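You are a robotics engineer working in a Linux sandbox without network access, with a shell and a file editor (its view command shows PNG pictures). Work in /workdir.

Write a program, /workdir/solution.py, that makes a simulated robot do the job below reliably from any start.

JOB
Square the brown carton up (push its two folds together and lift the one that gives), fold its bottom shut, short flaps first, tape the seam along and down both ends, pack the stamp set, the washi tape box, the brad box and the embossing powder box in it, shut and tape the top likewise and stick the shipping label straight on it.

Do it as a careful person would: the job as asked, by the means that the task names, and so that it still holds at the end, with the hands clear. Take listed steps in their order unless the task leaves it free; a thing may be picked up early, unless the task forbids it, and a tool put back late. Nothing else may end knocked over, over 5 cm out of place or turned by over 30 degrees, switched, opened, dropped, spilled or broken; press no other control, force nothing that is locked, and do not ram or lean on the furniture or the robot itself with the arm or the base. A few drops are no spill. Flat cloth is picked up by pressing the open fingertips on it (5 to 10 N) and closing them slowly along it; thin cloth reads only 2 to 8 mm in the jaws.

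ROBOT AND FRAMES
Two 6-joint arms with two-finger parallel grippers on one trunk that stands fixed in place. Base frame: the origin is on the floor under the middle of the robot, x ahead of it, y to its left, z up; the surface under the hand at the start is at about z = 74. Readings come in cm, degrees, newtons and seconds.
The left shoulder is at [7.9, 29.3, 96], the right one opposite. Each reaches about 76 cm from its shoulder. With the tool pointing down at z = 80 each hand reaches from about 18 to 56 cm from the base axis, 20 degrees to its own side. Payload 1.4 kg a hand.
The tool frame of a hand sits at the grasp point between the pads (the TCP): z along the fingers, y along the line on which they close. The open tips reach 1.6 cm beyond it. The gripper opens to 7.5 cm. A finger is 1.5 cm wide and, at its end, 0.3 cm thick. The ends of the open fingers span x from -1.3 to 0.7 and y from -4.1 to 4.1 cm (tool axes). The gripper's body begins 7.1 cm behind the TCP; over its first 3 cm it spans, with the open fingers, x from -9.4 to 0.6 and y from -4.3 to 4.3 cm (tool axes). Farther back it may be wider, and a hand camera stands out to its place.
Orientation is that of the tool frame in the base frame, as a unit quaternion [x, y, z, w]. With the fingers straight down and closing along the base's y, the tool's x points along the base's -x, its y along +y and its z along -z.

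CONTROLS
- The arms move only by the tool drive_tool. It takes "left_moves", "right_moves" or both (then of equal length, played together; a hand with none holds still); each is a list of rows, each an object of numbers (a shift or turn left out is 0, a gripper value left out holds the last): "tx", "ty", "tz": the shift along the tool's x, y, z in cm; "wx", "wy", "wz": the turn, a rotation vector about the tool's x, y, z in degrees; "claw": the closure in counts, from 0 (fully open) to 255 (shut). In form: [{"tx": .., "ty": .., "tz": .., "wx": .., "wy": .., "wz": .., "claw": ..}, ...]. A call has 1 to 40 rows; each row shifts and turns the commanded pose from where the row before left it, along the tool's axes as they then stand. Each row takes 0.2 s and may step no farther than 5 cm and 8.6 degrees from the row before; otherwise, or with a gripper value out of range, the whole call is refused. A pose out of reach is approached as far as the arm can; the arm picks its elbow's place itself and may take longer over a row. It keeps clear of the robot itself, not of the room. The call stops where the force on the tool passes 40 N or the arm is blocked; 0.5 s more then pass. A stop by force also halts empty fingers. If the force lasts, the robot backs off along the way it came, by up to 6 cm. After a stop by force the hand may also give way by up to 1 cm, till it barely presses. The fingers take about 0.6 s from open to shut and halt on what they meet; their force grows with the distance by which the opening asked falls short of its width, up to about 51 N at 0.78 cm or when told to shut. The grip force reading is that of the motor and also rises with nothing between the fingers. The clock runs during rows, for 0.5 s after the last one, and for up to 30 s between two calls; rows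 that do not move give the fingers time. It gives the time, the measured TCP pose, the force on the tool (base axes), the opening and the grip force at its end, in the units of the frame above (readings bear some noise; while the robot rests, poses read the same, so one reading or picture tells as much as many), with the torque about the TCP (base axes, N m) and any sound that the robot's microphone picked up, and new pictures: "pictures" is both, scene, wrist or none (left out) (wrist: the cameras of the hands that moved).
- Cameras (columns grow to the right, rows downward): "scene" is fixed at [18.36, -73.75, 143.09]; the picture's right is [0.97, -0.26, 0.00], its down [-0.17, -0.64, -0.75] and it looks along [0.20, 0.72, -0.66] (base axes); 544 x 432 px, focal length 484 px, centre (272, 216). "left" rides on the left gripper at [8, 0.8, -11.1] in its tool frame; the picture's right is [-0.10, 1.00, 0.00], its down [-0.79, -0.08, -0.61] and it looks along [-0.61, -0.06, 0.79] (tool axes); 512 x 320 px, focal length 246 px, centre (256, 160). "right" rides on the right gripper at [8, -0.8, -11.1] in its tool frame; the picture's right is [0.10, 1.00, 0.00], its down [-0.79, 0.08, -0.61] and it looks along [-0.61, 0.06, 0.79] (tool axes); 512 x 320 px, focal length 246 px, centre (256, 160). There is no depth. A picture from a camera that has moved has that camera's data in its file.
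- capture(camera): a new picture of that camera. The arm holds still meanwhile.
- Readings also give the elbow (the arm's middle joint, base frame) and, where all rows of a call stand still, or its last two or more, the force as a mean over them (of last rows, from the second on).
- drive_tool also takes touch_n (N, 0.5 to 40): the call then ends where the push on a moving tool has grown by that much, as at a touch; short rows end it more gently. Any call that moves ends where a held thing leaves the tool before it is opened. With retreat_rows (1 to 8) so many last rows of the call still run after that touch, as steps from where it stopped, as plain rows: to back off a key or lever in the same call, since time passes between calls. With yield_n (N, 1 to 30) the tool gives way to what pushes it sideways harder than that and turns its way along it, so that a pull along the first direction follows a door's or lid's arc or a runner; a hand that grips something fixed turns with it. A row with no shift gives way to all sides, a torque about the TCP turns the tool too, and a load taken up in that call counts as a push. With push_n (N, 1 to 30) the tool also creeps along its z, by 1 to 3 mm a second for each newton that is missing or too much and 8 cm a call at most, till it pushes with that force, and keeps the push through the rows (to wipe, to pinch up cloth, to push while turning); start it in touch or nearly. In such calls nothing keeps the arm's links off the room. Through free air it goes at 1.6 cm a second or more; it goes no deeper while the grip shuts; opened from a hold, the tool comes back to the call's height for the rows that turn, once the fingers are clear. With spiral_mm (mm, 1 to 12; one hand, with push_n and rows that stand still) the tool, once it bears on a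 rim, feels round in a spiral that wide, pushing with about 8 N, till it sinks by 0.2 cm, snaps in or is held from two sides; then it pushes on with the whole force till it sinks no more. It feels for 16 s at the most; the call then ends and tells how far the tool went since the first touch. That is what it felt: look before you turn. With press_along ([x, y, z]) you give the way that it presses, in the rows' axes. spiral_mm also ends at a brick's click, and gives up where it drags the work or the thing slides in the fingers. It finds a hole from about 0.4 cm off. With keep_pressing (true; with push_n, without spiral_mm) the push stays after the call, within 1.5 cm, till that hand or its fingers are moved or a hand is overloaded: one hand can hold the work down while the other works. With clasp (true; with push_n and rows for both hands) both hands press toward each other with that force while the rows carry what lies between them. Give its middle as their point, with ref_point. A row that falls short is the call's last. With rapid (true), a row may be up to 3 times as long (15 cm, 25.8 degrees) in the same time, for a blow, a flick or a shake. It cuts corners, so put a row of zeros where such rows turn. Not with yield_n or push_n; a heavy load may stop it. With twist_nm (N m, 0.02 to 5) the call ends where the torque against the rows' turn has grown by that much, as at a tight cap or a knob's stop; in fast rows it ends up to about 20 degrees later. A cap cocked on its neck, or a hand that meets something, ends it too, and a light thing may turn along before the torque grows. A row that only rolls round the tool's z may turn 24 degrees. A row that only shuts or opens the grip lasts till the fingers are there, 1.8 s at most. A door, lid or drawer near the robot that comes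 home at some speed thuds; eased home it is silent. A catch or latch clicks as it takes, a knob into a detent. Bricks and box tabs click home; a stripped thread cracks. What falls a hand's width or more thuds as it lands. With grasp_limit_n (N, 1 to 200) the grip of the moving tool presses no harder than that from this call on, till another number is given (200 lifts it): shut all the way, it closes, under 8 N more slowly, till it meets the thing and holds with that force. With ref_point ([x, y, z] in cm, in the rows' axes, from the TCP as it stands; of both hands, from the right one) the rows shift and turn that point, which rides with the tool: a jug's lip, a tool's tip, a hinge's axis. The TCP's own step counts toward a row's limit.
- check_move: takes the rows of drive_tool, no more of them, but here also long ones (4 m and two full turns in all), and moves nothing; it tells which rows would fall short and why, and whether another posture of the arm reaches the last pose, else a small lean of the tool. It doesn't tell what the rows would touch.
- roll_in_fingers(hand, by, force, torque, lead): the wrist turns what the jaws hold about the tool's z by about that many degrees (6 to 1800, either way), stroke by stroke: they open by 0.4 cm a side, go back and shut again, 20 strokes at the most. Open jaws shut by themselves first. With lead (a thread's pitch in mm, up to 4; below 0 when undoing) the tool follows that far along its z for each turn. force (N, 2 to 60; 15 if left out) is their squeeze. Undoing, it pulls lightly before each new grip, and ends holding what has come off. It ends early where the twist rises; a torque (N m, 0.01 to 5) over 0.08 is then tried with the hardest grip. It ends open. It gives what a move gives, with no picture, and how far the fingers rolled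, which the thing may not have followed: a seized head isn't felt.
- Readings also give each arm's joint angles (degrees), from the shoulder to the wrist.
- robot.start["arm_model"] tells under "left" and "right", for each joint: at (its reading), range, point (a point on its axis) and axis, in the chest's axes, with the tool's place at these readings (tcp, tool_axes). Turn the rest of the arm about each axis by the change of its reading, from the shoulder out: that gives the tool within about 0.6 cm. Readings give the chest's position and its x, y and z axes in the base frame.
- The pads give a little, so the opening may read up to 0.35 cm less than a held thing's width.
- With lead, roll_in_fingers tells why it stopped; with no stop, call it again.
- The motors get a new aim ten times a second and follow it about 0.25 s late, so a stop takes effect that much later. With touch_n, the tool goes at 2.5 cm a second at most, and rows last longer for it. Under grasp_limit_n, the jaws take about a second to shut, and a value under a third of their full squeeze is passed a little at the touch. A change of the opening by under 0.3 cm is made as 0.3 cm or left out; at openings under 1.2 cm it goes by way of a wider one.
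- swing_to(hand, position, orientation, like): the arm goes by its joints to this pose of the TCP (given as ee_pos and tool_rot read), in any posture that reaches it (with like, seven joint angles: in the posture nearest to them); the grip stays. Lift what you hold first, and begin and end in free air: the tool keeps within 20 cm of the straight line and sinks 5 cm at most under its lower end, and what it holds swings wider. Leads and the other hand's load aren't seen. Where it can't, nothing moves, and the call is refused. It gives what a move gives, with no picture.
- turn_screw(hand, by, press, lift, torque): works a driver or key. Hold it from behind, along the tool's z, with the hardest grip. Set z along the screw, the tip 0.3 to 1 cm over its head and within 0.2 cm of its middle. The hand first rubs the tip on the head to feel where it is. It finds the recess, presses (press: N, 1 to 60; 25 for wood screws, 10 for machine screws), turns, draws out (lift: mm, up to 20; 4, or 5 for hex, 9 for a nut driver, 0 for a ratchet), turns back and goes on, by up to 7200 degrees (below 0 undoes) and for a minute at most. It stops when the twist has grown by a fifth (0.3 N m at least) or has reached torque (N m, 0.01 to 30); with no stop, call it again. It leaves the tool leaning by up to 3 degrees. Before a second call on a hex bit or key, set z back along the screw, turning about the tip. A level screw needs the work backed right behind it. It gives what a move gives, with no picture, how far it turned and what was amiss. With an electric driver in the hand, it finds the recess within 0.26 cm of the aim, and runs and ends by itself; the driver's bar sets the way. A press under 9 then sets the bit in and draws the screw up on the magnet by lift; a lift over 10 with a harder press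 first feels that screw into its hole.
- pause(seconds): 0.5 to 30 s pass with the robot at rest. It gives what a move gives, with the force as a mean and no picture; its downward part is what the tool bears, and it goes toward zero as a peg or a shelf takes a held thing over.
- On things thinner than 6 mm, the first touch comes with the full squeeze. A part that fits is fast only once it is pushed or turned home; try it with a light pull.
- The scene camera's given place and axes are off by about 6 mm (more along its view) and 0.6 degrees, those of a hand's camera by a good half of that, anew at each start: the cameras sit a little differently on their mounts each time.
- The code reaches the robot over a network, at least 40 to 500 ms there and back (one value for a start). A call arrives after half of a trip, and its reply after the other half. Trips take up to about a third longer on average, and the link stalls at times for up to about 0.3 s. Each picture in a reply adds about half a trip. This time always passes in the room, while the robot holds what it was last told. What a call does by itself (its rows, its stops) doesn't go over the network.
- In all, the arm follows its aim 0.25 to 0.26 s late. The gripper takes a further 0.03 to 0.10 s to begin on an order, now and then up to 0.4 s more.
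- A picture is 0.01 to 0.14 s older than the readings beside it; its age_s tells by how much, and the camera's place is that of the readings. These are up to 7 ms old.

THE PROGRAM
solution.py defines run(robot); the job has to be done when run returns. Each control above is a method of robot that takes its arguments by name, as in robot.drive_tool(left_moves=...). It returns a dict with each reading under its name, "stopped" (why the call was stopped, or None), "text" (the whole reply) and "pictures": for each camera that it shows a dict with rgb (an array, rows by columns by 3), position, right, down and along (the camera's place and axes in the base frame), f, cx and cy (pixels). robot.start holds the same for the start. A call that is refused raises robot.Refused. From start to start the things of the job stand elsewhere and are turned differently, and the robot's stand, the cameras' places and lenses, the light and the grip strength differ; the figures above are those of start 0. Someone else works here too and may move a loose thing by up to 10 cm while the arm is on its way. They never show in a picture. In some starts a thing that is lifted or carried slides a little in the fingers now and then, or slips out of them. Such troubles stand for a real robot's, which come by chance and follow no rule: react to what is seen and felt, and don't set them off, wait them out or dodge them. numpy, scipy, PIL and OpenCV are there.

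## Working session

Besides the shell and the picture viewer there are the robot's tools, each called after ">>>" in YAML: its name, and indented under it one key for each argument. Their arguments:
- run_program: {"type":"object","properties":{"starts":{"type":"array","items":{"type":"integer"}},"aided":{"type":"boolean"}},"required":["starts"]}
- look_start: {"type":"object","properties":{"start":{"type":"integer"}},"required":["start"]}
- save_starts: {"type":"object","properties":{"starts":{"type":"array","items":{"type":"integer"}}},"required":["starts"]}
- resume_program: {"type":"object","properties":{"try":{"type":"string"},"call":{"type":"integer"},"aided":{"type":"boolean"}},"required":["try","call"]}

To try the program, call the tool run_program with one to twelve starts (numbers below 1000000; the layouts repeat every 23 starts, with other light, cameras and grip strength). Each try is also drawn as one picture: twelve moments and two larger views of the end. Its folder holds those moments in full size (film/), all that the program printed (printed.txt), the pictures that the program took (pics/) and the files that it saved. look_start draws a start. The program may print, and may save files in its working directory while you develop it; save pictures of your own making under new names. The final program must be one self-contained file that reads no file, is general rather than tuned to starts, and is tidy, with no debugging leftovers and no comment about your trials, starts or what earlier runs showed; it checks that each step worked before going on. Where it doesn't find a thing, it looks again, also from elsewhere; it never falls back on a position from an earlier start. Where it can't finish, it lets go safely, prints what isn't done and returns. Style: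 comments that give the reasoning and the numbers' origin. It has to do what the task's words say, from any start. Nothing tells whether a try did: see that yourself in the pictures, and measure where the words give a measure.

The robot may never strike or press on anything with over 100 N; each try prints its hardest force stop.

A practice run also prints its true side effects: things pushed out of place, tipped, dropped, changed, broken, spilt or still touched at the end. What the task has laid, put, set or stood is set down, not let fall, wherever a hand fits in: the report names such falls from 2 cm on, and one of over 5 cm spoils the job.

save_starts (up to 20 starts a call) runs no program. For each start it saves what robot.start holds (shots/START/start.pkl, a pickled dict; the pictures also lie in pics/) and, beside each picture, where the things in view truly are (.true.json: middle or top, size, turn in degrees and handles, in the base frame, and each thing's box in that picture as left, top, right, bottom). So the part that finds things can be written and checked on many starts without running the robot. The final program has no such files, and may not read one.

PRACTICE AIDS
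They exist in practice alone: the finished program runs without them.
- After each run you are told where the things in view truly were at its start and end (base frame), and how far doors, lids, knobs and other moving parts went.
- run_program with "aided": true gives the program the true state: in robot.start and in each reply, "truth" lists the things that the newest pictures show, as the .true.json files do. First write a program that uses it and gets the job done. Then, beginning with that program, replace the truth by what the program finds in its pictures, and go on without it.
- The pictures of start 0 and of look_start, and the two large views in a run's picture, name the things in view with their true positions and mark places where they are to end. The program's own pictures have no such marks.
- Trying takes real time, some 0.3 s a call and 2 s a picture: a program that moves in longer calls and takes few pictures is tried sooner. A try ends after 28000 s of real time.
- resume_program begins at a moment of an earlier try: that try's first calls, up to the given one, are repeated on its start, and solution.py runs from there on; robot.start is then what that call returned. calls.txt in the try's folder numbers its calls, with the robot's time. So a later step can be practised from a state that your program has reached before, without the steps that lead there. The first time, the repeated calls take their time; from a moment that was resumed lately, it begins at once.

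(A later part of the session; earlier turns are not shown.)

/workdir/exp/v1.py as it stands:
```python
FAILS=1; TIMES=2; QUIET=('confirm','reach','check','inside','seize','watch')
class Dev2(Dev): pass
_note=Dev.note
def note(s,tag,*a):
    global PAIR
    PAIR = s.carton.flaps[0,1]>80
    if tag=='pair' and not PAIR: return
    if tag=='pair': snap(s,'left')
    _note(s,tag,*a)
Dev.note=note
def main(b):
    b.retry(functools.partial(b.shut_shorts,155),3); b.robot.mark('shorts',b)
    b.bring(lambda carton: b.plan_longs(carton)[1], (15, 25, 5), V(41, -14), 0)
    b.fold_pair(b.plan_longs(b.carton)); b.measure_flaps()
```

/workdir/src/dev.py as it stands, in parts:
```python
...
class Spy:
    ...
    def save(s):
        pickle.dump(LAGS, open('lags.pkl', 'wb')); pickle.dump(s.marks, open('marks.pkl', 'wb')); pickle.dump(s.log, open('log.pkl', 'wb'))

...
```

>>> run_program:
  starts: [99,100,101,102,103,104,105,106,107,108,109,110]

```text
start 99: the program ran to its end; ended at 1905 s after 886 calls; force stops 0; side effects: none; picture: runs/152_start99/film.png
truly, at the start (base frame, cm): brown carton middle [37.4, -18.3, 74.2], turned -87.0 degrees; stamp set middle [34.8, 0.9, 75.5], turned -2.0 degrees; brown carton inside top [33.2, -18.5, 81.3], turned -87.0 degrees; washi tape box middle [34.7, 9.6, 75.9], turned 136.0 degrees; brad box middle [50.4, 0.2, 75.2], turned 8.0 degrees; embossing powder box middle [44.7, 10.5, 75.7], turned -57.0 degrees; shipping label middle [61.0, 6.2, 81.5], turned -90.0 degrees; brown carton left bottom flap middle [29.2, -15.8, 74.8], turned to 0.0 degrees (shut 90.0, open 0.0); brown carton front bottom flap middle [29.0, -18.8, 74.2], turned to 0.0 degrees (shut 90.0, open 0.0); brown carton left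 wall middle [37.2, -15.3, 74.8], turned to 2.0 degrees (shut 90.0, open 0.0); brown carton back bottom flap middle [29.9, -32.8, 75.1], turned to 0.0 degrees (shut 90.0, open 0.0); brown carton left top flap middle [45.2, -14.8, 74.8], turned to 0.0 degrees (shut 90.0, open 0.0); brown carton front top flap middle [45.8, -17.8, 74.2], turned to 0.0 degrees (shut 90.0, open 0.0); brown carton back wall middle [38.2, -32.3, 75.1], turned to 178.0 degrees (shut 90.0, open 0.0); brown carton right bottom flap middle [30.4, -35.7, 74.4], turned to -0.0 degrees (shut 90.0, open 0.0); brown carton right wall middle [38.4, -35.3, 74.4], turned to 2.0 degrees (shut 90.0, open 0.0)
truly, at the end (base frame, cm): brown carton middle [48.3, -18.0, 79.0], turned -55.0 degrees; shipping label middle [42.5, -22.7, 84.0], turned -146.0 degrees
truly, parts that move: brown carton left bottom flap turns from 90 (shut) to 0 (open) degrees: 0 at the start, 0 to 157 on the way, 89.7 at the end; brown carton front bottom flap turns from 90 (shut) to 0 (open) degrees: 0 at the start, -1.7 to 90.5 on the way, 90.2 at the end; brown carton left wall turns from 90 (shut) to 0 (open) degrees: 2 at the start, 2 to 135 on the way, 87.2 at the end; brown carton back bottom flap turns from 90 (shut) to 0 (open) degrees: 0 at the start, -2.8 to 90.6 on the way, 90 at the end; brown carton left top flap turns from 90 (shut) to 0 (open) degrees: 0 at the start, -54.8 to 154.8 on the way, 94 at the end; brown carton front top flap turns from 90 (shut) to 0 (open) degrees: 0 at the start, -2.5 to 90.4 on the way, 90.3 at the end; brown carton back wall turns from 90 (shut) to 0 (open) degrees: 178 at the start, 45 to 178 on the way, 92.8 at the end; brown carton right bottom flap turns from 90 (shut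) to 0 (open) degrees: -0 at the start, -0 to 159.1 on the way, 89.7 at the end
The carton is packed, taped and labelled.

start 100: the program ran to its end; ended at 1867 s after 978 calls; force stops 0; side effects: none; picture: runs/152_start100/film.png
truly, at the start (base frame, cm): brown carton middle [45.9, -22.0, 74.2], turned -80.0 degrees; stamp set middle [48.3, -5.4, 75.5], turned 163.0 degrees; brown carton inside top [41.8, -22.7, 81.3], turned -80.0 degrees; washi tape box middle [40.6, 3.5, 75.9], turned -34.0 degrees; brad box middle [57.2, -4.2, 75.2], turned 96.0 degrees; embossing powder box middle [52.8, 5.7, 75.7], turned -22.0 degrees; shipping label middle [65.8, 2.5, 81.5], turned -93.0 degrees; brown carton left bottom flap middle [37.6, -20.4, 74.8], turned to 0.0 degrees (shut 90.0, open 0.0); brown carton front bottom flap middle [37.7, -23.4, 74.2], turned to 0.0 degrees (shut 90.0, open 0.0); brown carton left wall middle [45.4, -19.0, 74.8], turned to 2.0 degrees (shut 90.0, open 0.0); brown carton back bottom flap middle [40.0, -37.2, 75.1], turned to 0.0 degrees (shut 90.0, open 0.0); brown carton back wall middle [48.3, -35.8, 75.1], turned to 178.0 degrees (shut 90.0, open 0.0); brown carton left top flap middle [53.3, -17.7, 74.8], turned to 0.0 degrees (shut 90.0, open 0.0); brown carton front top flap middle [54.2, -20.6, 74.2], turned to 0.0 degrees (shut 90.0, open 0.0); brown carton back top flap middle [56.5, -34.4, 75.1], turned to 0.0 degrees (shut 90.0, open 0.0); red tape gun middle [52.4, -56.8, 76.9], turned 10.0 degrees
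truly, at the end (base frame, cm): brown carton middle [48.1, -17.4, 79.0], turned -58.0 degrees; shipping label middle [41.9, -21.9, 84.0], turned -148.0 degrees; brown carton back top flap middle [39.3, -23.7, 83.8], turned to 90.2 degrees (shut 90.0, open 0.0); brown carton back wall middle [36.3, -25.6, 79.0], turned to 92.8 degrees (shut 90.0, open 0.0); brown carton right top flap middle [45.6, -27.2, 83.4], turned to 90.1 degrees (shut 90.0, open 0.0); brown carton left top flap middle [38.8, -15.8, 83.1], turned to 94.9 degrees (shut 90.0, open 0.0); brown carton right wall middle [47.6, -30.1, 79.0], turned to 87.2 degrees (shut 90.0, open 0.0); brown carton front top flap middle [45.1, -19.3, 83.8], turned to 90.3 degrees (shut 90.0, open 0.0); brown carton left wall middle [36.8, -12.9, 79.0], turned to 87.2 degrees (shut 90.0, open 0.0); red tape gun middle [51.4, -57.6, 76.9], turned 9.0 degrees
truly, parts that move: brown carton left bottom flap turns from 90 (shut) to 0 (open) degrees: 0 at the start, 0 to 157.5 on the way, 89.7 at the end; brown carton front bottom flap turns from 90 (shut) to 0 (open) degrees: 0 at the start, -2.2 to 90.5 on the way, 90 at the end; brown carton left wall turns from 90 (shut) to 0 (open) degrees: 2 at the start, 2 to 135 on the way, 87.2 at the end; brown carton back bottom flap turns from 90 (shut) to 0 (open) degrees: 0 at the start, -4 to 90.6 on the way, 90 at the end; brown carton back wall turns from 90 (shut) to 0 (open) degrees: 178 at the start, 45 to 178 on the way, 92.8 at the end; brown carton left top flap turns from 90 (shut) to 0 (open) degrees: 0 at the start, -52.4 to 156.3 on the way, 94.9 at the end; brown carton front top flap turns from 90 (shut) to 0 (open) degrees: 0 at the start, -4.9 to 90.5 on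 the way, 90.3 at the end; brown carton back top flap turns from 90 (shut) to 0 (open) degrees: 0 at the start, -0.2 to 90.4 on the way, 90.2 at the end
Trying again: stopped in row 4 (right hand): the held thing left the tool; the commanded pose is now the measured one
The carton is packed, taped and labelled.

start 101: the program ran to its end; ended at 1799 s after 943 calls; force stops 0; side effects: none; picture: runs/152_start101/film.png
truly, at the start (base frame, cm): brown carton middle [52.9, -17.0, 74.2], turned -89.0 degrees; stamp set middle [37.0, -3.0, 75.5], turned 129.0 degrees; brown carton inside top [48.7, -17.1, 81.3], turned -89.0 degrees; washi tape box middle [41.7, 8.1, 75.9], turned 13.0 degrees; brad box middle [51.3, 1.0, 75.2], turned -9.0 degrees; embossing powder box middle [53.3, 9.1, 75.7], turned -30.0 degrees; shipping label middle [66.5, 7.7, 81.5], turned -89.0 degrees; brown carton front bottom flap middle [44.6, -17.2, 74.2], turned to 0.0 degrees (shut 90.0, open 0.0); brown carton left bottom flap middle [44.9, -14.2, 74.8], turned to 0.0 degrees (shut 90.0, open 0.0); brown carton back bottom flap middle [44.9, -31.2, 75.1], turned to 0.0 degrees (shut 90.0, open 0.0); brown carton left wall middle [52.9, -14.0, 74.8], turned to 2.0 degrees (shut 90.0, open 0.0); brown carton back wall middle [53.3, -31.0, 75.1], turned to 178.0 degrees (shut 90.0, open 0.0); brown carton left top flap middle [60.8, -13.8, 74.8], turned to 0.0 degrees (shut 90.0, open 0.0); brown carton front top flap middle [61.3, -16.8, 74.2], turned to 0.0 degrees (shut 90.0, open 0.0); brown carton back top flap middle [61.7, -30.8, 75.1], turned to 0.0 degrees (shut 90.0, open 0.0); red tape gun middle [52.4, -51.9, 76.9], turned 10.0 degrees
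truly, at the end (base frame, cm): brown carton middle [49.8, -18.0, 79.0], turned -57.0 degrees; shipping label middle [43.8, -22.3, 84.0], turned -147.0 degrees; brown carton back top flap middle [40.9, -24.0, 83.8], turned to 90.3 degrees (shut 90.0, open 0.0); brown carton back wall middle [37.9, -26.0, 79.0], turned to 90.8 degrees (shut 90.0, open 0.0); brown carton right top flap middle [47.4, -27.5, 83.4], turned to 90.0 degrees (shut 90.0, open 0.0); brown carton left top flap middle [40.2, -16.4, 83.1], turned to 95.3 degrees (shut 90.0, open 0.0); brown carton front top flap middle [46.8, -19.9, 83.8], turned to 90.3 degrees (shut 90.0, open 0.0); brown carton right wall middle [49.4, -30.5, 79.0], turned to 89.2 degrees (shut 90.0, open 0.0); brown carton left wall middle [38.2, -13.4, 79.0], turned to 89.2 degrees (shut 90.0, open 0.0); red tape gun middle [52.3, -52.2, 76.9], turned 10.0 degrees
truly, parts that move: brown carton front bottom flap turns from 90 (shut) to 0 (open) degrees: 0 at the start, -1.7 to 90.7 on the way, 90 at the end; brown carton left bottom flap turns from 90 (shut) to 0 (open) degrees: 0 at the start, 0 to 156.5 on the way, 89.8 at the end; brown carton back bottom flap turns from 90 (shut) to 0 (open) degrees: 0 at the start, -2.4 to 90.6 on the way, 90 at the end; brown carton left wall turns from 90 (shut) to 0 (open) degrees: 2 at the start, 2 to 135 on the way, 89.2 at the end; brown carton back wall turns from 90 (shut) to 0 (open) degrees: 178 at the start, 45 to 178 on the way, 90.8 at the end; brown carton left top flap turns from 90 (shut) to 0 (open) degrees: 0 at the start, -53 to 157.1 on the way, 95.3 at the end; brown carton front top flap turns from 90 (shut) to 0 (open) degrees: 0 at the start, -4.6 to 90.4 on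 the way, 90.3 at the end; brown carton back top flap turns from 90 (shut) to 0 (open) degrees: 0 at the start, 0 to 90.4 on the way, 90.3 at the end
The carton is packed, taped and labelled.

start 102: the program ran to its end; ended at 1990 s after 881 calls; force stops 0; side effects: none; picture: runs/152_start102/film.png
truly, at the start (base frame, cm): brown carton middle [47.1, -4.6, 74.2], turned -81.0 degrees; stamp set middle [41.1, 11.3, 75.5], turned 160.0 degrees; brown carton inside top [43.0, -5.3, 81.3], turned -81.0 degrees; washi tape box middle [36.1, 21.1, 75.9], turned 12.0 degrees; brad box middle [51.4, 12.5, 75.2], turned 61.0 degrees; embossing powder box middle [55.5, 21.7, 75.7], turned -23.0 degrees; shipping label middle [65.6, 17.2, 81.5], turned -92.0 degrees; brown carton front bottom flap middle [38.8, -5.9, 74.2], turned to 0.0 degrees (shut 90.0, open 0.0); brown carton left bottom flap middle [38.8, -2.8, 74.8], turned to 0.0 degrees (shut 90.0, open 0.0); brown carton back bottom flap middle [40.9, -19.7, 75.1], turned to 0.0 degrees (shut 90.0, open 0.0); brown carton right bottom flap middle [41.8, -22.6, 74.4], turned to -0.0 degrees (shut 90.0, open 0.0); brown carton left wall middle [46.7, -1.6, 74.8], turned to 2.0 degrees (shut 90.0, open 0.0); brown carton back wall middle [49.2, -18.4, 75.1], turned to 178.0 degrees (shut 90.0, open 0.0); brown carton right wall middle [49.7, -21.4, 74.4], turned to 2.0 degrees (shut 90.0, open 0.0); brown carton left top flap middle [54.6, -0.4, 74.8], turned to 0.0 degrees (shut 90.0, open 0.0); brown carton front top flap middle [55.4, -3.4, 74.2], turned to 0.0 degrees (shut 90.0, open 0.0)
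truly, at the end (base frame, cm): shipping label middle [41.3, -23.3, 84.0], turned -146.0 degrees
truly, parts that move: brown carton front bottom flap turns from 90 (shut) to 0 (open) degrees: 0 at the start, -1.5 to 90.8 on the way, 90 at the end; brown carton left bottom flap turns from 90 (shut) to 0 (open) degrees: 0 at the start, 0 to 157.2 on the way, 89.8 at the end; brown carton back bottom flap turns from 90 (shut) to 0 (open) degrees: 0 at the start, -2.2 to 90.7 on the way, 90 at the end; brown carton right bottom flap turns from 90 (shut) to 0 (open) degrees: -0 at the start, -0 to 161.9 on the way, 89.7 at the end; brown carton left wall turns from 90 (shut) to 0 (open) degrees: 2 at the start, 2 to 135 on the way, 90.7 at the end; brown carton back wall turns from 90 (shut) to 0 (open) degrees: 178 at the start, 45 to 178 on the way, 89.3 at the end; brown carton right wall turns from 90 (shut) to 0 (open) degrees: 2 at the start, 2 to 135 on the way, 90.7 at the end; brown carton left top flap turns from 90 (shut) to 0 (open) degrees: 0 at the start, -52 to 154.6 on the way, 93.8 at the end
The carton is packed, taped and labelled.

start 103: the program ran to its end; ended at 1842 s after 908 calls; force stops 0; side effects: none; picture: runs/152_start103/film.png
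truly, at the start (base frame, cm): stamp set middle [38.0, 6.0, 75.5], turned -77.0 degrees; brown carton inside top [36.0, -18.9, 81.3], turned -75.0 degrees; washi tape box middle [52.3, -1.2, 75.9], turned 67.0 degrees; brad box middle [63.7, -11.9, 75.2], turned 159.0 degrees; embossing powder box middle [47.1, 7.6, 75.7], turned -4.0 degrees; shipping label middle [62.2, 6.6, 81.5], turned -95.0 degrees; brown carton left bottom flap middle [31.6, -17.0, 74.8], turned to 0.0 degrees (shut 90.0, open 0.0); brown carton front bottom flap middle [31.9, -20.0, 74.2], turned to 0.0 degrees (shut 90.0, open 0.0); brown carton left wall middle [39.3, -15.0, 74.8], turned to 2.0 degrees (shut 90.0, open 0.0); brown carton back bottom flap middle [35.5, -33.5, 75.1], turned to 0.0 degrees (shut 90.0, open 0.0); brown carton back wall middle [43.6, -31.4, 75.1], turned to 178.0 degrees (shut 90.0, open 0.0); brown carton right bottom flap middle [36.7, -36.3, 74.4], turned to -0.0 degrees (shut 90.0, open 0.0); brown carton right wall middle [44.4, -34.3, 74.4], turned to 2.0 degrees (shut 90.0, open 0.0); brown carton left top flap middle [47.0, -12.9, 74.8], turned to 0.0 degrees (shut 90.0, open 0.0); brown carton front top flap middle [48.2, -15.7, 74.2], turned to 0.0 degrees (shut 90.0, open 0.0); brown carton back top flap middle [51.7, -29.2, 75.1], turned to 0.0 degrees (shut 90.0, open 0.0)
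truly, at the end (base frame, cm): brown carton middle [48.5, -17.9, 79.0], turned -57.0 degrees; shipping label middle [42.5, -22.7, 84.0], turned -148.0 degrees; brown carton back wall middle [36.6, -25.9, 79.0], turned to 91.4 degrees (shut 90.0, open 0.0); brown carton back top flap middle [39.6, -24.0, 83.8], turned to 90.2 degrees (shut 90.0, open 0.0); brown carton right top flap middle [46.1, -27.6, 83.4], turned to 90.0 degrees (shut 90.0, open 0.0)
truly, parts that move: brown carton left bottom flap turns from 90 (shut) to 0 (open) degrees: 0 at the start, 0 to 158.2 on the way, 89.7 at the end; brown carton front bottom flap turns from 90 (shut) to 0 (open) degrees: 0 at the start, 0 to 90.6 on the way, 90 at the end; brown carton left wall turns from 90 (shut) to 0 (open) degrees: 2 at the start, 2 to 135 on the way, 88.6 at the end; brown carton back bottom flap turns from 90 (shut) to 0 (open) degrees: 0 at the start, 0 to 90.8 on the way, 90 at the end; brown carton back wall turns from 90 (shut) to 0 (open) degrees: 178 at the start, 45 to 178 on the way, 91.4 at the end; brown carton right bottom flap turns from 90 (shut) to 0 (open) degrees: -0 at the start, -0 to 164.5 on the way, 89.7 at the end; brown carton right wall turns from 90 (shut) to 0 (open) degrees: 2 at the start, 2 to 135 on the way, 88.6 at the end; brown carton left top flap turns from 90 (shut) to 0 (open) degrees: 0 at the start, -54.9 to 156.5 on the way, 95 at the end
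The carton is packed, taped and labelled.

start 104: the program ran to its end; ended at 1664 s after 830 calls; force stops 0; side effects: none; picture: runs/152_start104/film.png
truly, at the start (base frame, cm): stamp set middle [26.4, 1.6, 75.5], turned 79.0 degrees; brown carton inside top [37.5, -16.2, 81.3], turned -100.0 degrees; washi tape box middle [36.7, 8.0, 75.9], turned -7.0 degrees; brad box middle [33.9, -0.9, 75.2], turned 102.0 degrees; embossing powder box middle [45.9, 2.7, 75.7], turned -2.0 degrees; shipping label middle [56.2, 6.6, 81.5], turned -93.0 degrees; brown carton back wall middle [39.1, -30.7, 75.1], turned to 178.0 degrees (shut 90.0, open 0.0); brown carton left wall middle [42.2, -14.0, 74.8], turned to 2.0 degrees (shut 90.0, open 0.0); brown carton front bottom flap middle [33.4, -15.4, 74.2], turned to 0.0 degrees (shut 90.0, open 0.0); brown carton left bottom flap middle [34.4, -12.5, 74.8], turned to 0.0 degrees (shut 90.0, open 0.0); brown carton back bottom flap middle [30.9, -29.2, 75.1], turned to 0.0 degrees (shut 90.0, open 0.0); brown carton right wall middle [38.6, -33.7, 74.4], turned to 2.0 degrees (shut 90.0, open 0.0); brown carton front top flap middle [49.9, -18.5, 74.2], turned to 0.0 degrees (shut 90.0, open 0.0); brown carton left top flap middle [50.1, -15.4, 74.8], turned to 0.0 degrees (shut 90.0, open 0.0); brown carton right bottom flap middle [30.7, -32.2, 74.4], turned to -0.0 degrees (shut 90.0, open 0.0); brown carton back top flap middle [47.4, -32.2, 75.1], turned to 0.0 degrees (shut 90.0, open 0.0)
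truly, at the end (base frame, cm): brown carton middle [48.1, -17.9, 79.0], turned -54.0 degrees; shipping label middle [42.4, -22.3, 84.0], turned -144.0 degrees
truly, parts that move: brown carton back wall turns from 90 (shut) to 0 (open) degrees: 178 at the start, 45 to 178 on the way, 90.7 at the end; brown carton left wall turns from 90 (shut) to 0 (open) degrees: 2 at the start, 2 to 135 on the way, 89.3 at the end; brown carton front bottom flap turns from 90 (shut) to 0 (open) degrees: 0 at the start, -1.7 to 90.8 on the way, 90 at the end; brown carton left bottom flap turns from 90 (shut) to 0 (open) degrees: 0 at the start, 0 to 157.6 on the way, 89.7 at the end; brown carton back bottom flap turns from 90 (shut) to 0 (open) degrees: 0 at the start, -3 to 90.9 on the way, 90 at the end; brown carton right wall turns from 90 (shut) to 0 (open) degrees: 2 at the start, 2 to 135 on the way, 89.3 at the end; brown carton front top flap turns from 90 (shut) to 0 (open) degrees: 0 at the start, -4 to 90.4 on the way, 90.3 at the end; brown carton left top flap turns from 90 (shut) to 0 (open) degrees: 0 at the start, -56.5 to 154.8 on the way, 94 at the end
The carton is packed, taped and labelled.

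start 105: the program ran to its end; ended at 1868 s after 917 calls; force stops 0; side effects: none; picture: runs/152_start105/film.png
truly, at the start (base frame, cm): brown carton middle [36.8, -6.3, 74.2], turned -91.0 degrees; stamp set middle [31.6, 10.8, 75.5], turned -42.0 degrees; brown carton inside top [32.6, -6.2, 81.3], turned -91.0 degrees; washi tape box middle [28.4, 20.3, 75.9], turned 1.0 degrees; brad box middle [46.5, 8.0, 75.2], turned 86.0 degrees; embossing powder box middle [46.3, 18.0, 75.7], turned 12.0 degrees; shipping label middle [56.2, 17.2, 81.5], turned -87.0 degrees; brown carton front bottom flap middle [28.4, -6.1, 74.2], turned to 0.0 degrees (shut 90.0, open 0.0); brown carton back bottom flap middle [28.1, -20.1, 75.1], turned to 0.0 degrees (shut 90.0, open 0.0); brown carton left bottom flap middle [28.9, -3.1, 74.8], turned to 0.0 degrees (shut 90.0, open 0.0); brown carton back wall middle [36.5, -20.3, 75.1], turned to 178.0 degrees (shut 90.0, open 0.0); brown carton left wall middle [36.9, -3.3, 74.8], turned to 2.0 degrees (shut 90.0, open 0.0); brown carton right bottom flap middle [28.4, -23.1, 74.4], turned to -0.0 degrees (shut 90.0, open 0.0); brown carton right wall middle [36.4, -23.3, 74.4], turned to 2.0 degrees (shut 90.0, open 0.0); brown carton front top flap middle [45.2, -6.5, 74.2], turned to 0.0 degrees (shut 90.0, open 0.0); brown carton back top flap middle [44.8, -20.5, 75.1], turned to 0.0 degrees (shut 90.0, open 0.0)
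truly, at the end (base frame, cm): brown carton middle [48.0, -20.8, 79.0], turned -61.0 degrees; shipping label middle [42.0, -25.2, 84.0], turned -151.0 degrees; folded purple t-shirt middle [33.5, -71.9, 77.0], turned -89.0 degrees; folded purple t-shirt middle [34.1, -71.4, 75.0], turned -91.0 degrees; label feeder middle [58.8, 17.3, 77.7], turned -87.0 degrees; brown carton back wall middle [35.7, -28.2, 79.0], turned to 91.7 degrees (shut 90.0, open 0.0); brown carton back top flap middle [38.8, -26.4, 83.8], turned to 90.2 degrees (shut 90.0, open 0.0); red tape gun middle [42.0, -42.3, 76.9], turned 10.0 degrees
truly, parts that move: brown carton front bottom flap turns from 90 (shut) to 0 (open) degrees: 0 at the start, -1.3 to 90.6 on the way, 90 at the end; brown carton back bottom flap turns from 90 (shut) to 0 (open) degrees: 0 at the start, -2 to 90.6 on the way, 90 at the end; brown carton left bottom flap turns from 90 (shut) to 0 (open) degrees: 0 at the start, 0 to 157.5 on the way, 89.7 at the end; brown carton back wall turns from 90 (shut) to 0 (open) degrees: 178 at the start, 45 to 178 on the way, 91.7 at the end; brown carton left wall turns from 90 (shut) to 0 (open) degrees: 2 at the start, 2 to 135 on the way, 88.3 at the end; brown carton right bottom flap turns from 90 (shut) to 0 (open) degrees: -0 at the start, -0 to 161 on the way, 89.7 at the end; brown carton right wall turns from 90 (shut) to 0 (open) degrees: 2 at the start, 2 to 135 on the way, 88.3 at the end; brown carton front top flap turns from 90 (shut) to 0 (open) degrees: 0 at the start, -1.3 to 90.4 on the way, 90.3 at the end
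Trying again: stopped in row 9 (left hand): the arm was blocked (hand on something outside); the commanded pose is now the measured one
The carton is packed, taped and labelled.

start 106: the program ran to its end; ended at 1912 s after 872 calls; force stops 0; side effects: none; picture: runs/152_start106/film.png
truly, at the start (base frame, cm): brown carton middle [45.2, -21.1, 74.2], turned -90.0 degrees; stamp set middle [35.0, -3.2, 75.5], turned 0.0 degrees; brown carton inside top [41.0, -21.1, 81.3], turned -90.0 degrees; washi tape box middle [37.3, 5.2, 75.9], turned 71.0 degrees; brad box middle [44.5, -1.6, 75.2], turned 92.0 degrees; embossing powder box middle [46.5, 5.2, 75.7], turned 0.0 degrees; shipping label middle [61.0, 1.2, 81.5], turned -90.0 degrees; brown carton back bottom flap middle [36.9, -35.1, 75.1], turned to 0.0 degrees (shut 90.0, open 0.0); brown carton front bottom flap middle [36.9, -21.1, 74.2], turned to 0.0 degrees (shut 90.0, open 0.0); brown carton left bottom flap middle [37.3, -18.1, 74.8], turned to 0.0 degrees (shut 90.0, open 0.0); brown carton back wall middle [45.2, -35.1, 75.1], turned to 178.0 degrees (shut 90.0, open 0.0); brown carton left wall middle [45.2, -18.1, 74.8], turned to 2.0 degrees (shut 90.0, open 0.0); brown carton back top flap middle [53.6, -35.1, 75.1], turned to 0.0 degrees (shut 90.0, open 0.0); brown carton front top flap middle [53.6, -21.1, 74.2], turned to 0.0 degrees (shut 90.0, open 0.0); brown carton left top flap middle [53.2, -18.1, 74.8], turned to 0.0 degrees (shut 90.0, open 0.0); red tape gun middle [47.4, -56.9, 76.9], turned 10.0 degrees
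truly, at the end (base frame, cm): brown carton middle [48.3, -17.9, 79.0], turned -56.0 degrees; shipping label middle [42.3, -22.5, 84.0], turned -145.0 degrees
truly, parts that move: brown carton back bottom flap turns from 90 (shut) to 0 (open) degrees: 0 at the start, -2.2 to 90.6 on the way, 90 at the end; brown carton front bottom flap turns from 90 (shut) to 0 (open) degrees: 0 at the start, -1.8 to 90.5 on the way, 90 at the end; brown carton left bottom flap turns from 90 (shut) to 0 (open) degrees: 0 at the start, 0 to 157.7 on the way, 89.7 at the end; brown carton back wall turns from 90 (shut) to 0 (open) degrees: 178 at the start, 45 to 178 on the way, 92.8 at the end; brown carton left wall turns from 90 (shut) to 0 (open) degrees: 2 at the start, 2 to 135 on the way, 87.2 at the end; brown carton back top flap turns from 90 (shut) to 0 (open) degrees: 0 at the start, 0 to 90.4 on the way, 90.2 at the end; brown carton front top flap turns from 90 (shut) to 0 (open) degrees: 0 at the start, -3.8 to 90.4 on the way, 90.3 at the end; brown carton left top flap turns from 90 (shut) to 0 (open) degrees: 0 at the start, -54.2 to 157.3 on the way, 95.4 at the end
Trying again: a short flap has not been folded
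The carton is packed, taped and labelled.

start 107: the program ran to its end; ended at 2005 s after 978 calls; force stops 0; side effects: none; picture: runs/152_start107/film.png
truly, at the start (base frame, cm): brown carton middle [47.5, -0.7, 74.2], turned -90.0 degrees; stamp set middle [43.6, 15.5, 75.5], turned 111.0 degrees; brown carton inside top [43.3, -0.7, 81.3], turned -90.0 degrees; washi tape box middle [35.9, 25.4, 75.9], turned 179.0 degrees; brad box middle [66.9, 7.2, 75.2], turned 60.0 degrees; embossing powder box middle [46.1, 27.5, 75.7], turned 161.0 degrees; shipping label middle [66.0, 21.3, 81.5], turned -90.0 degrees; brown carton back bottom flap middle [39.1, -14.7, 75.1], turned to 0.0 degrees (shut 90.0, open 0.0); brown carton front bottom flap middle [39.1, -0.7, 74.2], turned to 0.0 degrees (shut 90.0, open 0.0); brown carton right bottom flap middle [39.5, -17.7, 74.4], turned to -0.0 degrees (shut 90.0, open 0.0); brown carton left bottom flap middle [39.5, 2.3, 74.8], turned to 0.0 degrees (shut 90.0, open 0.0); brown carton back wall middle [47.5, -14.7, 75.1], turned to 178.0 degrees (shut 90.0, open 0.0); brown carton right wall middle [47.5, -17.8, 74.4], turned to 2.0 degrees (shut 90.0, open 0.0); brown carton left wall middle [47.5, 2.3, 74.8], turned to 2.0 degrees (shut 90.0, open 0.0); brown carton back top flap middle [55.9, -14.7, 75.1], turned to 0.0 degrees (shut 90.0, open 0.0); brown carton right top flap middle [55.5, -17.7, 74.4], turned to -0.0 degrees (shut 90.0, open 0.0)
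truly, at the end (base frame, cm): brown carton middle [49.9, -18.6, 79.0], turned -54.0 degrees; shipping label middle [44.1, -23.8, 84.0], turned -145.0 degrees; brown carton back wall middle [38.2, -27.1, 79.0], turned to 89.8 degrees (shut 90.0, open 0.0); folded purple t-shirt middle [43.6, -66.9, 77.0], turned -89.0 degrees; brown carton back top flap middle [41.1, -25.0, 83.8], turned to 90.3 degrees (shut 90.0, open 0.0); folded purple t-shirt middle [44.2, -66.3, 75.0], turned -91.0 degrees; brown carton right top flap middle [48.0, -28.2, 83.4], turned to 90.0 degrees (shut 90.0, open 0.0); brown carton right wall middle [50.1, -31.1, 79.0], turned to 90.2 degrees (shut 90.0, open 0.0); brown carton left top flap middle [40.1, -17.5, 83.1], turned to 94.6 degrees (shut 90.0, open 0.0); red tape gun middle [51.7, -37.2, 76.9], turned 10.0 degrees; brown carton front top flap middle [47.0, -20.7, 83.8], turned to 90.3 degrees (shut 90.0, open 0.0); brown carton left wall middle [38.0, -14.7, 79.0], turned to 90.2 degrees (shut 90.0, open 0.0)
truly, parts that move: brown carton back bottom flap turns from 90 (shut) to 0 (open) degrees: 0 at the start, -1.5 to 90.7 on the way, 90 at the end; brown carton front bottom flap turns from 90 (shut) to 0 (open) degrees: 0 at the start, -1.6 to 90.8 on the way, 90 at the end; brown carton right bottom flap turns from 90 (shut) to 0 (open) degrees: -0 at the start, -0 to 160.2 on the way, 89.7 at the end; brown carton left bottom flap turns from 90 (shut) to 0 (open) degrees: 0 at the start, 0 to 157.5 on the way, 89.7 at the end; brown carton back wall turns from 90 (shut) to 0 (open) degrees: 178 at the start, 45 to 178 on the way, 89.8 at the end; brown carton right wall turns from 90 (shut) to 0 (open) degrees: 2 at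 the start, 2 to 135 on the way, 90.2 at the end; brown carton left wall turns from 90 (shut) to 0 (open) degrees: 2 at the start, 2 to 135 on the way, 90.2 at the end; brown carton back top flap turns from 90 (shut) to 0 (open) degrees: 0 at the start, 0 to 90.5 on the way, 90.3 at the end
The carton is packed, taped and labelled.

start 108: the program ran to its end; ended at 1716 s after 902 calls; force stops 0; side effects: none; picture: runs/152_start108/film.png
truly, at the start (base frame, cm): stamp set middle [40.2, 1.9, 75.5], turned -114.0 degrees; brown carton inside top [44.8, -13.3, 81.3], turned -118.0 degrees; washi tape box middle [37.3, 11.6, 75.9], turned 2.0 degrees; brad box middle [53.1, 1.6, 75.2], turned -144.0 degrees; embossing powder box middle [52.2, 10.7, 75.7], turned -10.0 degrees; shipping label middle [64.6, 6.6, 81.5], turned -85.0 degrees; brown carton back bottom flap middle [34.6, -23.8, 75.1], turned to 0.0 degrees (shut 90.0, open 0.0); brown carton front bottom flap middle [41.1, -11.4, 74.2], turned to 0.0 degrees (shut 90.0, open 0.0); brown carton right bottom flap middle [33.6, -26.6, 74.4], turned to -0.0 degrees (shut 90.0, open 0.0); brown carton left bottom flap middle [42.9, -8.9, 74.8], turned to 0.0 degrees (shut 90.0, open 0.0); brown carton back wall middle [42.1, -27.7, 75.1], turned to 178.0 degrees (shut 90.0, open 0.0); brown carton right wall middle [40.6, -30.4, 74.4], turned to 2.0 degrees (shut 90.0, open 0.0); brown carton left wall middle [50.0, -12.6, 74.8], turned to 2.0 degrees (shut 90.0, open 0.0); brown carton back top flap middle [49.5, -31.6, 75.1], turned to 0.0 degrees (shut 90.0, open 0.0); brown carton front top flap middle [56.0, -19.2, 74.2], turned to 0.0 degrees (shut 90.0, open 0.0);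 brown carton right top flap middle [47.7, -34.1, 74.4], turned to -0.0 degrees (shut 90.0, open 0.0)
truly, at the end (base frame, cm): brown carton middle [50.1, -15.9, 79.0], turned -47.0 degrees; shipping label middle [45.0, -21.7, 84.0], turned -139.0 degrees; brown carton back wall middle [39.9, -26.1, 79.0], turned to 91.9 degrees (shut 90.0, open 0.0); red tape gun middle [47.3, -52.5, 76.9], turned 9.0 degrees; brown carton back top flap middle [42.5, -23.7, 83.8], turned to 90.2 degrees (shut 90.0, open 0.0); folded purple t-shirt middle [38.5, -81.9, 77.0], turned -89.0 degrees
truly, parts that move: brown carton back bottom flap turns from 90 (shut) to 0 (open) degrees: 0 at the start, -2.6 to 90.6 on the way, 90 at the end; brown carton front bottom flap turns from 90 (shut) to 0 (open) degrees: 0 at the start, -1.7 to 90.6 on the way, 90 at the end; brown carton right bottom flap turns from 90 (shut) to 0 (open) degrees: -0 at the start, -0 to 162.2 on the way, 89.7 at the end; brown carton left bottom flap turns from 90 (shut) to 0 (open) degrees: 0 at the start, 0 to 158.1 on the way, 89.7 at the end; brown carton back wall turns from 90 (shut) to 0 (open) degrees: 178 at the start, 45 to 178 on the way, 91.9 at the end; brown carton right wall turns from 90 (shut) to 0 (open) degrees: 2 at the start, 2 to 135 on the way, 88.1 at the end; brown carton left wall turns from 90 (shut) to 0 (open) degrees: 2 at the start, 2 to 135 on the way, 88.1 at the end; brown carton back top flap turns from 90 (shut) to 0 (open) degrees: 0 at the start, 0 to 90.4 on the way, 90.2 at the end
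The carton is packed, taped and labelled.

start 109: the program ran to its end; ended at 2021 s after 973 calls; force stops 0; side effects: none; picture: runs/152_start109/film.png
truly, at the start (base frame, cm): brown carton middle [46.3, -11.8, 74.2], turned -80.0 degrees; stamp set middle [45.2, 7.3, 75.5], turned -13.0 degrees; brown carton inside top [42.1, -12.5, 81.3], turned -80.0 degrees; washi tape box middle [43.8, 16.3, 75.9], turned -77.0 degrees; brad box middle [55.3, 4.6, 75.2], turned -163.0 degrees; embossing powder box middle [55.7, 14.3, 75.7], turned 144.0 degrees; shipping label middle [69.5, 12.0, 81.5], turned -87.0 degrees; brown carton front bottom flap middle [38.0, -13.1, 74.2], turned to 0.0 degrees (shut 90.0, open 0.0); brown carton left bottom flap middle [37.9, -10.1, 74.8], turned to 0.0 degrees (shut 90.0, open 0.0); brown carton back bottom flap middle [40.3, -26.9, 75.1], turned to 0.0 degrees (shut 90.0, open 0.0); brown carton right bottom flap middle [41.2, -29.9, 74.4], turned to -0.0 degrees (shut 90.0, open 0.0); brown carton left wall middle [45.8, -8.8, 74.8], turned to 2.0 degrees (shut 90.0, open 0.0); brown carton back wall middle [48.6, -25.6, 75.1], turned to 178.0 degrees (shut 90.0, open 0.0); brown carton right wall middle [49.1, -28.6, 74.4], turned to 2.0 degrees (shut 90.0, open 0.0); brown carton left top flap middle [53.7, -7.5, 74.8], turned to 0.0 degrees (shut 90.0, open 0.0); brown carton front top flap middle [54.6, -10.4, 74.2], turned to 0.0 degrees (shut 90.0, open 0.0)
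truly, at the end (base frame, cm): brown carton middle [51.2, -19.4, 79.0], turned -54.0 degrees; shipping label middle [45.0, -24.3, 84.0], turned -145.0 degrees; brown carton back wall middle [39.7, -28.0, 79.0], turned to 91.1 degrees (shut 90.0, open 0.0); brown carton back top flap middle [42.6, -25.9, 83.8], turned to 90.2 degrees (shut 90.0, open 0.0); brown carton right top flap middle [49.3, -29.1, 83.4], turned to 90.0 degrees (shut 90.0, open 0.0); brown carton left top flap middle [41.6, -18.3, 83.4], turned to 90.1 degrees (shut 90.0, open 0.0); brown carton right wall middle [51.4, -32.0, 79.0], turned to 88.9 degrees (shut 90.0, open 0.0); red tape gun middle [52.4, -47.6, 76.9], turned 7.0 degrees; folded purple t-shirt middle [43.5, -76.9, 77.0], turned -89.0 degrees; folded purple t-shirt middle [44.1, -76.4, 75.0], turned -91.0 degrees; brown carton front top flap middle [48.3, -21.5, 83.8], turned to 90.3 degrees (shut 90.0, open 0.0); brown carton left wall middle [39.4, -15.5, 79.0], turned to 88.9 degrees (shut 90.0, open 0.0)
truly, parts that move: brown carton front bottom flap turns from 90 (shut) to 0 (open) degrees: 0 at the start, -1.6 to 90.7 on the way, 90 at the end; brown carton left bottom flap turns from 90 (shut) to 0 (open) degrees: 0 at the start, 0 to 157.4 on the way, 89.7 at the end; brown carton back bottom flap turns from 90 (shut) to 0 (open) degrees: 0 at the start, -1.6 to 90.8 on the way, 90.2 at the end; brown carton right bottom flap turns from 90 (shut) to 0 (open) degrees: -0 at the start, -0 to 161.7 on the way, 89.7 at the end; brown carton left wall turns from 90 (shut) to 0 (open) degrees: 2 at the start, 2 to 135 on the way, 88.9 at the end; brown carton back wall turns from 90 (shut) to 0 (open) degrees: 178 at the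 start, 45 to 178 on the way, 91.1 at the end; brown carton right wall turns from 90 (shut) to 0 (open) degrees: 2 at the start, 2 to 135 on the way, 88.9 at the end; brown carton left top flap turns from 90 (shut) to 0 (open) degrees: 0 at the start, -52.1 to 148.4 on the way, 90.1 at the end
The carton is packed, taped and labelled.

start 110: the program ran to its end; ended at 1827 s after 850 calls; force stops 0; side effects: none; picture: runs/152_start110/film.png
truly, at the start (base frame, cm): brown carton middle [45.9, -21.1, 74.2], turned -88.0 degrees; stamp set middle [46.3, -2.9, 75.5], turned 147.0 degrees; brown carton inside top [41.7, -21.3, 81.3], turned -88.0 degrees; washi tape box middle [36.0, 5.6, 75.9], turned -8.0 degrees; brad box middle [61.8, -15.3, 75.2], turned 123.0 degrees; embossing powder box middle [34.8, -2.5, 75.7], turned 18.0 degrees; shipping label middle [63.9, 2.0, 81.5], turned -90.0 degrees; brown carton back bottom flap middle [38.1, -35.4, 75.1], turned to 0.0 degrees (shut 90.0, open 0.0); brown carton front bottom flap middle [37.6, -21.5, 74.2], turned to 0.0 degrees (shut 90.0, open 0.0); brown carton back wall middle [46.5, -35.1, 75.1], turned to 178.0 degrees (shut 90.0, open 0.0); brown carton left bottom flap middle [37.8, -18.4, 74.8], turned to 0.0 degrees (shut 90.0, open 0.0); brown carton left wall middle [45.8, -18.1, 74.8], turned to 2.0 degrees (shut 90.0, open 0.0); brown carton back top flap middle [54.9, -34.8, 75.1], turned to 0.0 degrees (shut 90.0, open 0.0); brown carton front top flap middle [54.3, -20.8, 74.2], turned to 0.0 degrees (shut 90.0, open 0.0); brown carton left top flap middle [53.8, -17.8, 74.8], turned to 0.0 degrees (shut 90.0, open 0.0); red tape gun middle [47.4, -56.9, 76.9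], turned 10.0 degrees
truly, at the end (base frame, cm): brown carton middle [47.5, -17.8, 79.0], turned -56.0 degrees; shipping label middle [42.2, -22.6, 84.0], turned -144.0 degrees; brown carton back top flap middle [39.0, -24.5, 83.8], turned to 90.2 degrees (shut 90.0, open 0.0); brown carton back wall middle [36.0, -26.5, 79.0], turned to 92.8 degrees (shut 90.0, open 0.0); brown carton right top flap middle [45.4, -27.7, 83.4], turned to 90.0 degrees (shut 90.0, open 0.0); brown carton left top flap middle [38.2, -16.6, 83.1], turned to 95.2 degrees (shut 90.0, open 0.0); brown carton front top flap middle [44.6, -19.9, 83.8], turned to 90.3 degrees (shut 90.0, open 0.0); brown carton right wall middle [47.5, -30.6, 79.0], turned to 87.2 degrees (shut 90.0, open 0.0); brown carton left wall middle [36.0, -13.8, 79.0], turned to 87.2 degrees (shut 90.0, open 0.0); red tape gun middle [47.4, -57.0, 76.9], turned 9.0 degrees
truly, parts that move: brown carton back bottom flap turns from 90 (shut) to 0 (open) degrees: 0 at the start, -2.8 to 90.6 on the way, 90 at the end; brown carton front bottom flap turns from 90 (shut) to 0 (open) degrees: 0 at the start, -2.1 to 90.5 on the way, 90 at the end; brown carton back wall turns from 90 (shut) to 0 (open) degrees: 178 at the start, 45 to 178 on the way, 92.8 at the end; brown carton left bottom flap turns from 90 (shut) to 0 (open) degrees: 0 at the start, 0 to 157.4 on the way, 89.7 at the end; brown carton left wall turns from 90 (shut) to 0 (open) degrees: 2 at the start, 2 to 135 on the way, 87.2 at the end; brown carton back top flap turns from 90 (shut) to 0 (open) degrees: 0 at the start, -0.3 to 90.4 on the way, 90.2 at the end; brown carton front top flap turns from 90 (shut) to 0 (open) degrees: 0 at the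 start, -3.7 to 90.4 on the way, 90.3 at the end; brown carton left top flap turns from 90 (shut) to 0 (open) degrees: 0 at the start, -53.4 to 156.8 on the way, 95.2 at the end
The carton is packed, taped and labelled.
```

```bash
cd /workdir && python /tmp/v1.py 152 99 100 101 102 103 104 105 106 107 108 109 110; cat /tmp/v1.py | head -30; python3 - <<'E'
from PIL import Image, ImageDraw
import glob
o=Image.new('RGB',(4*500,3*400))
for k,s in enumerate(range(99,111)):
    i=Image.open(sorted(glob.glob(f'/workdir/runs/152_start{s}/film/11_*'))[0]).convert('RGB').crop((70,0,570,400))
    ImageDraw.Draw(i).text((4,4),str(s),fill=(255,255,0)); o.paste(i,(k%4*500,k//4*400))
o.save('/workdir/v/a.png')
E
```

```text
# last picture per run in which all four box colours lie close together; and the end film frame
import sys,glob,cv2,json,os,numpy as np
exec(''.join(open(f).read() for f in sorted(glob.glob('/workdir/src/[a-e]_*.py'))))
run=sys.argv[1]; ims=[]
for s in sys.argv[2:]:
    d=f'/workdir/runs/{run}_start{s}/pics/'
    F=sorted(glob.glob(d+'*t.png'),key=lambda f:int(os.path.basename(f).split('_')[0]))
    got=None
    for f in F[::-1]:
        pic=json.load(open(f[:-3]+'json')); pic['rgb']=cv2.imread(f)[...,::-1]
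        o=SceneCamera(); o.tints=[WOOD]*3001; v=View(pic,o,[])
        B=[v.blobs(c) for c in list(COLOURS)[:4]]
        if all(B):
            e=max(B[3],key=area).mean(0)
            if all(any(area(b)>150 and norm(b.mean(0)-e)<110 for b in bs) for bs in B): got=f,e; break
    if not got: print(s,'none'); ims.append(np.zeros((240,300,3),'u1')); continue
    u,w=got[1].astype(int); i=np.pad(cv2.imread(got[0]),((120,120),(150,150),(0,0)))[w:w+240,u:u+300].copy()
    cv2.putText(i,'%s %s'%(s,os.path.basename(got[0])),(3,14),0,.5,(0,255,255),1); ims.append(i)
while len(ims)%4: ims.append(0*ims[0])
cv2.imwrite('/workdir/v/b.png',np.vstack([np.hstack(ims[k:k+4]) for k in range(0,len(ims),4)]))
```

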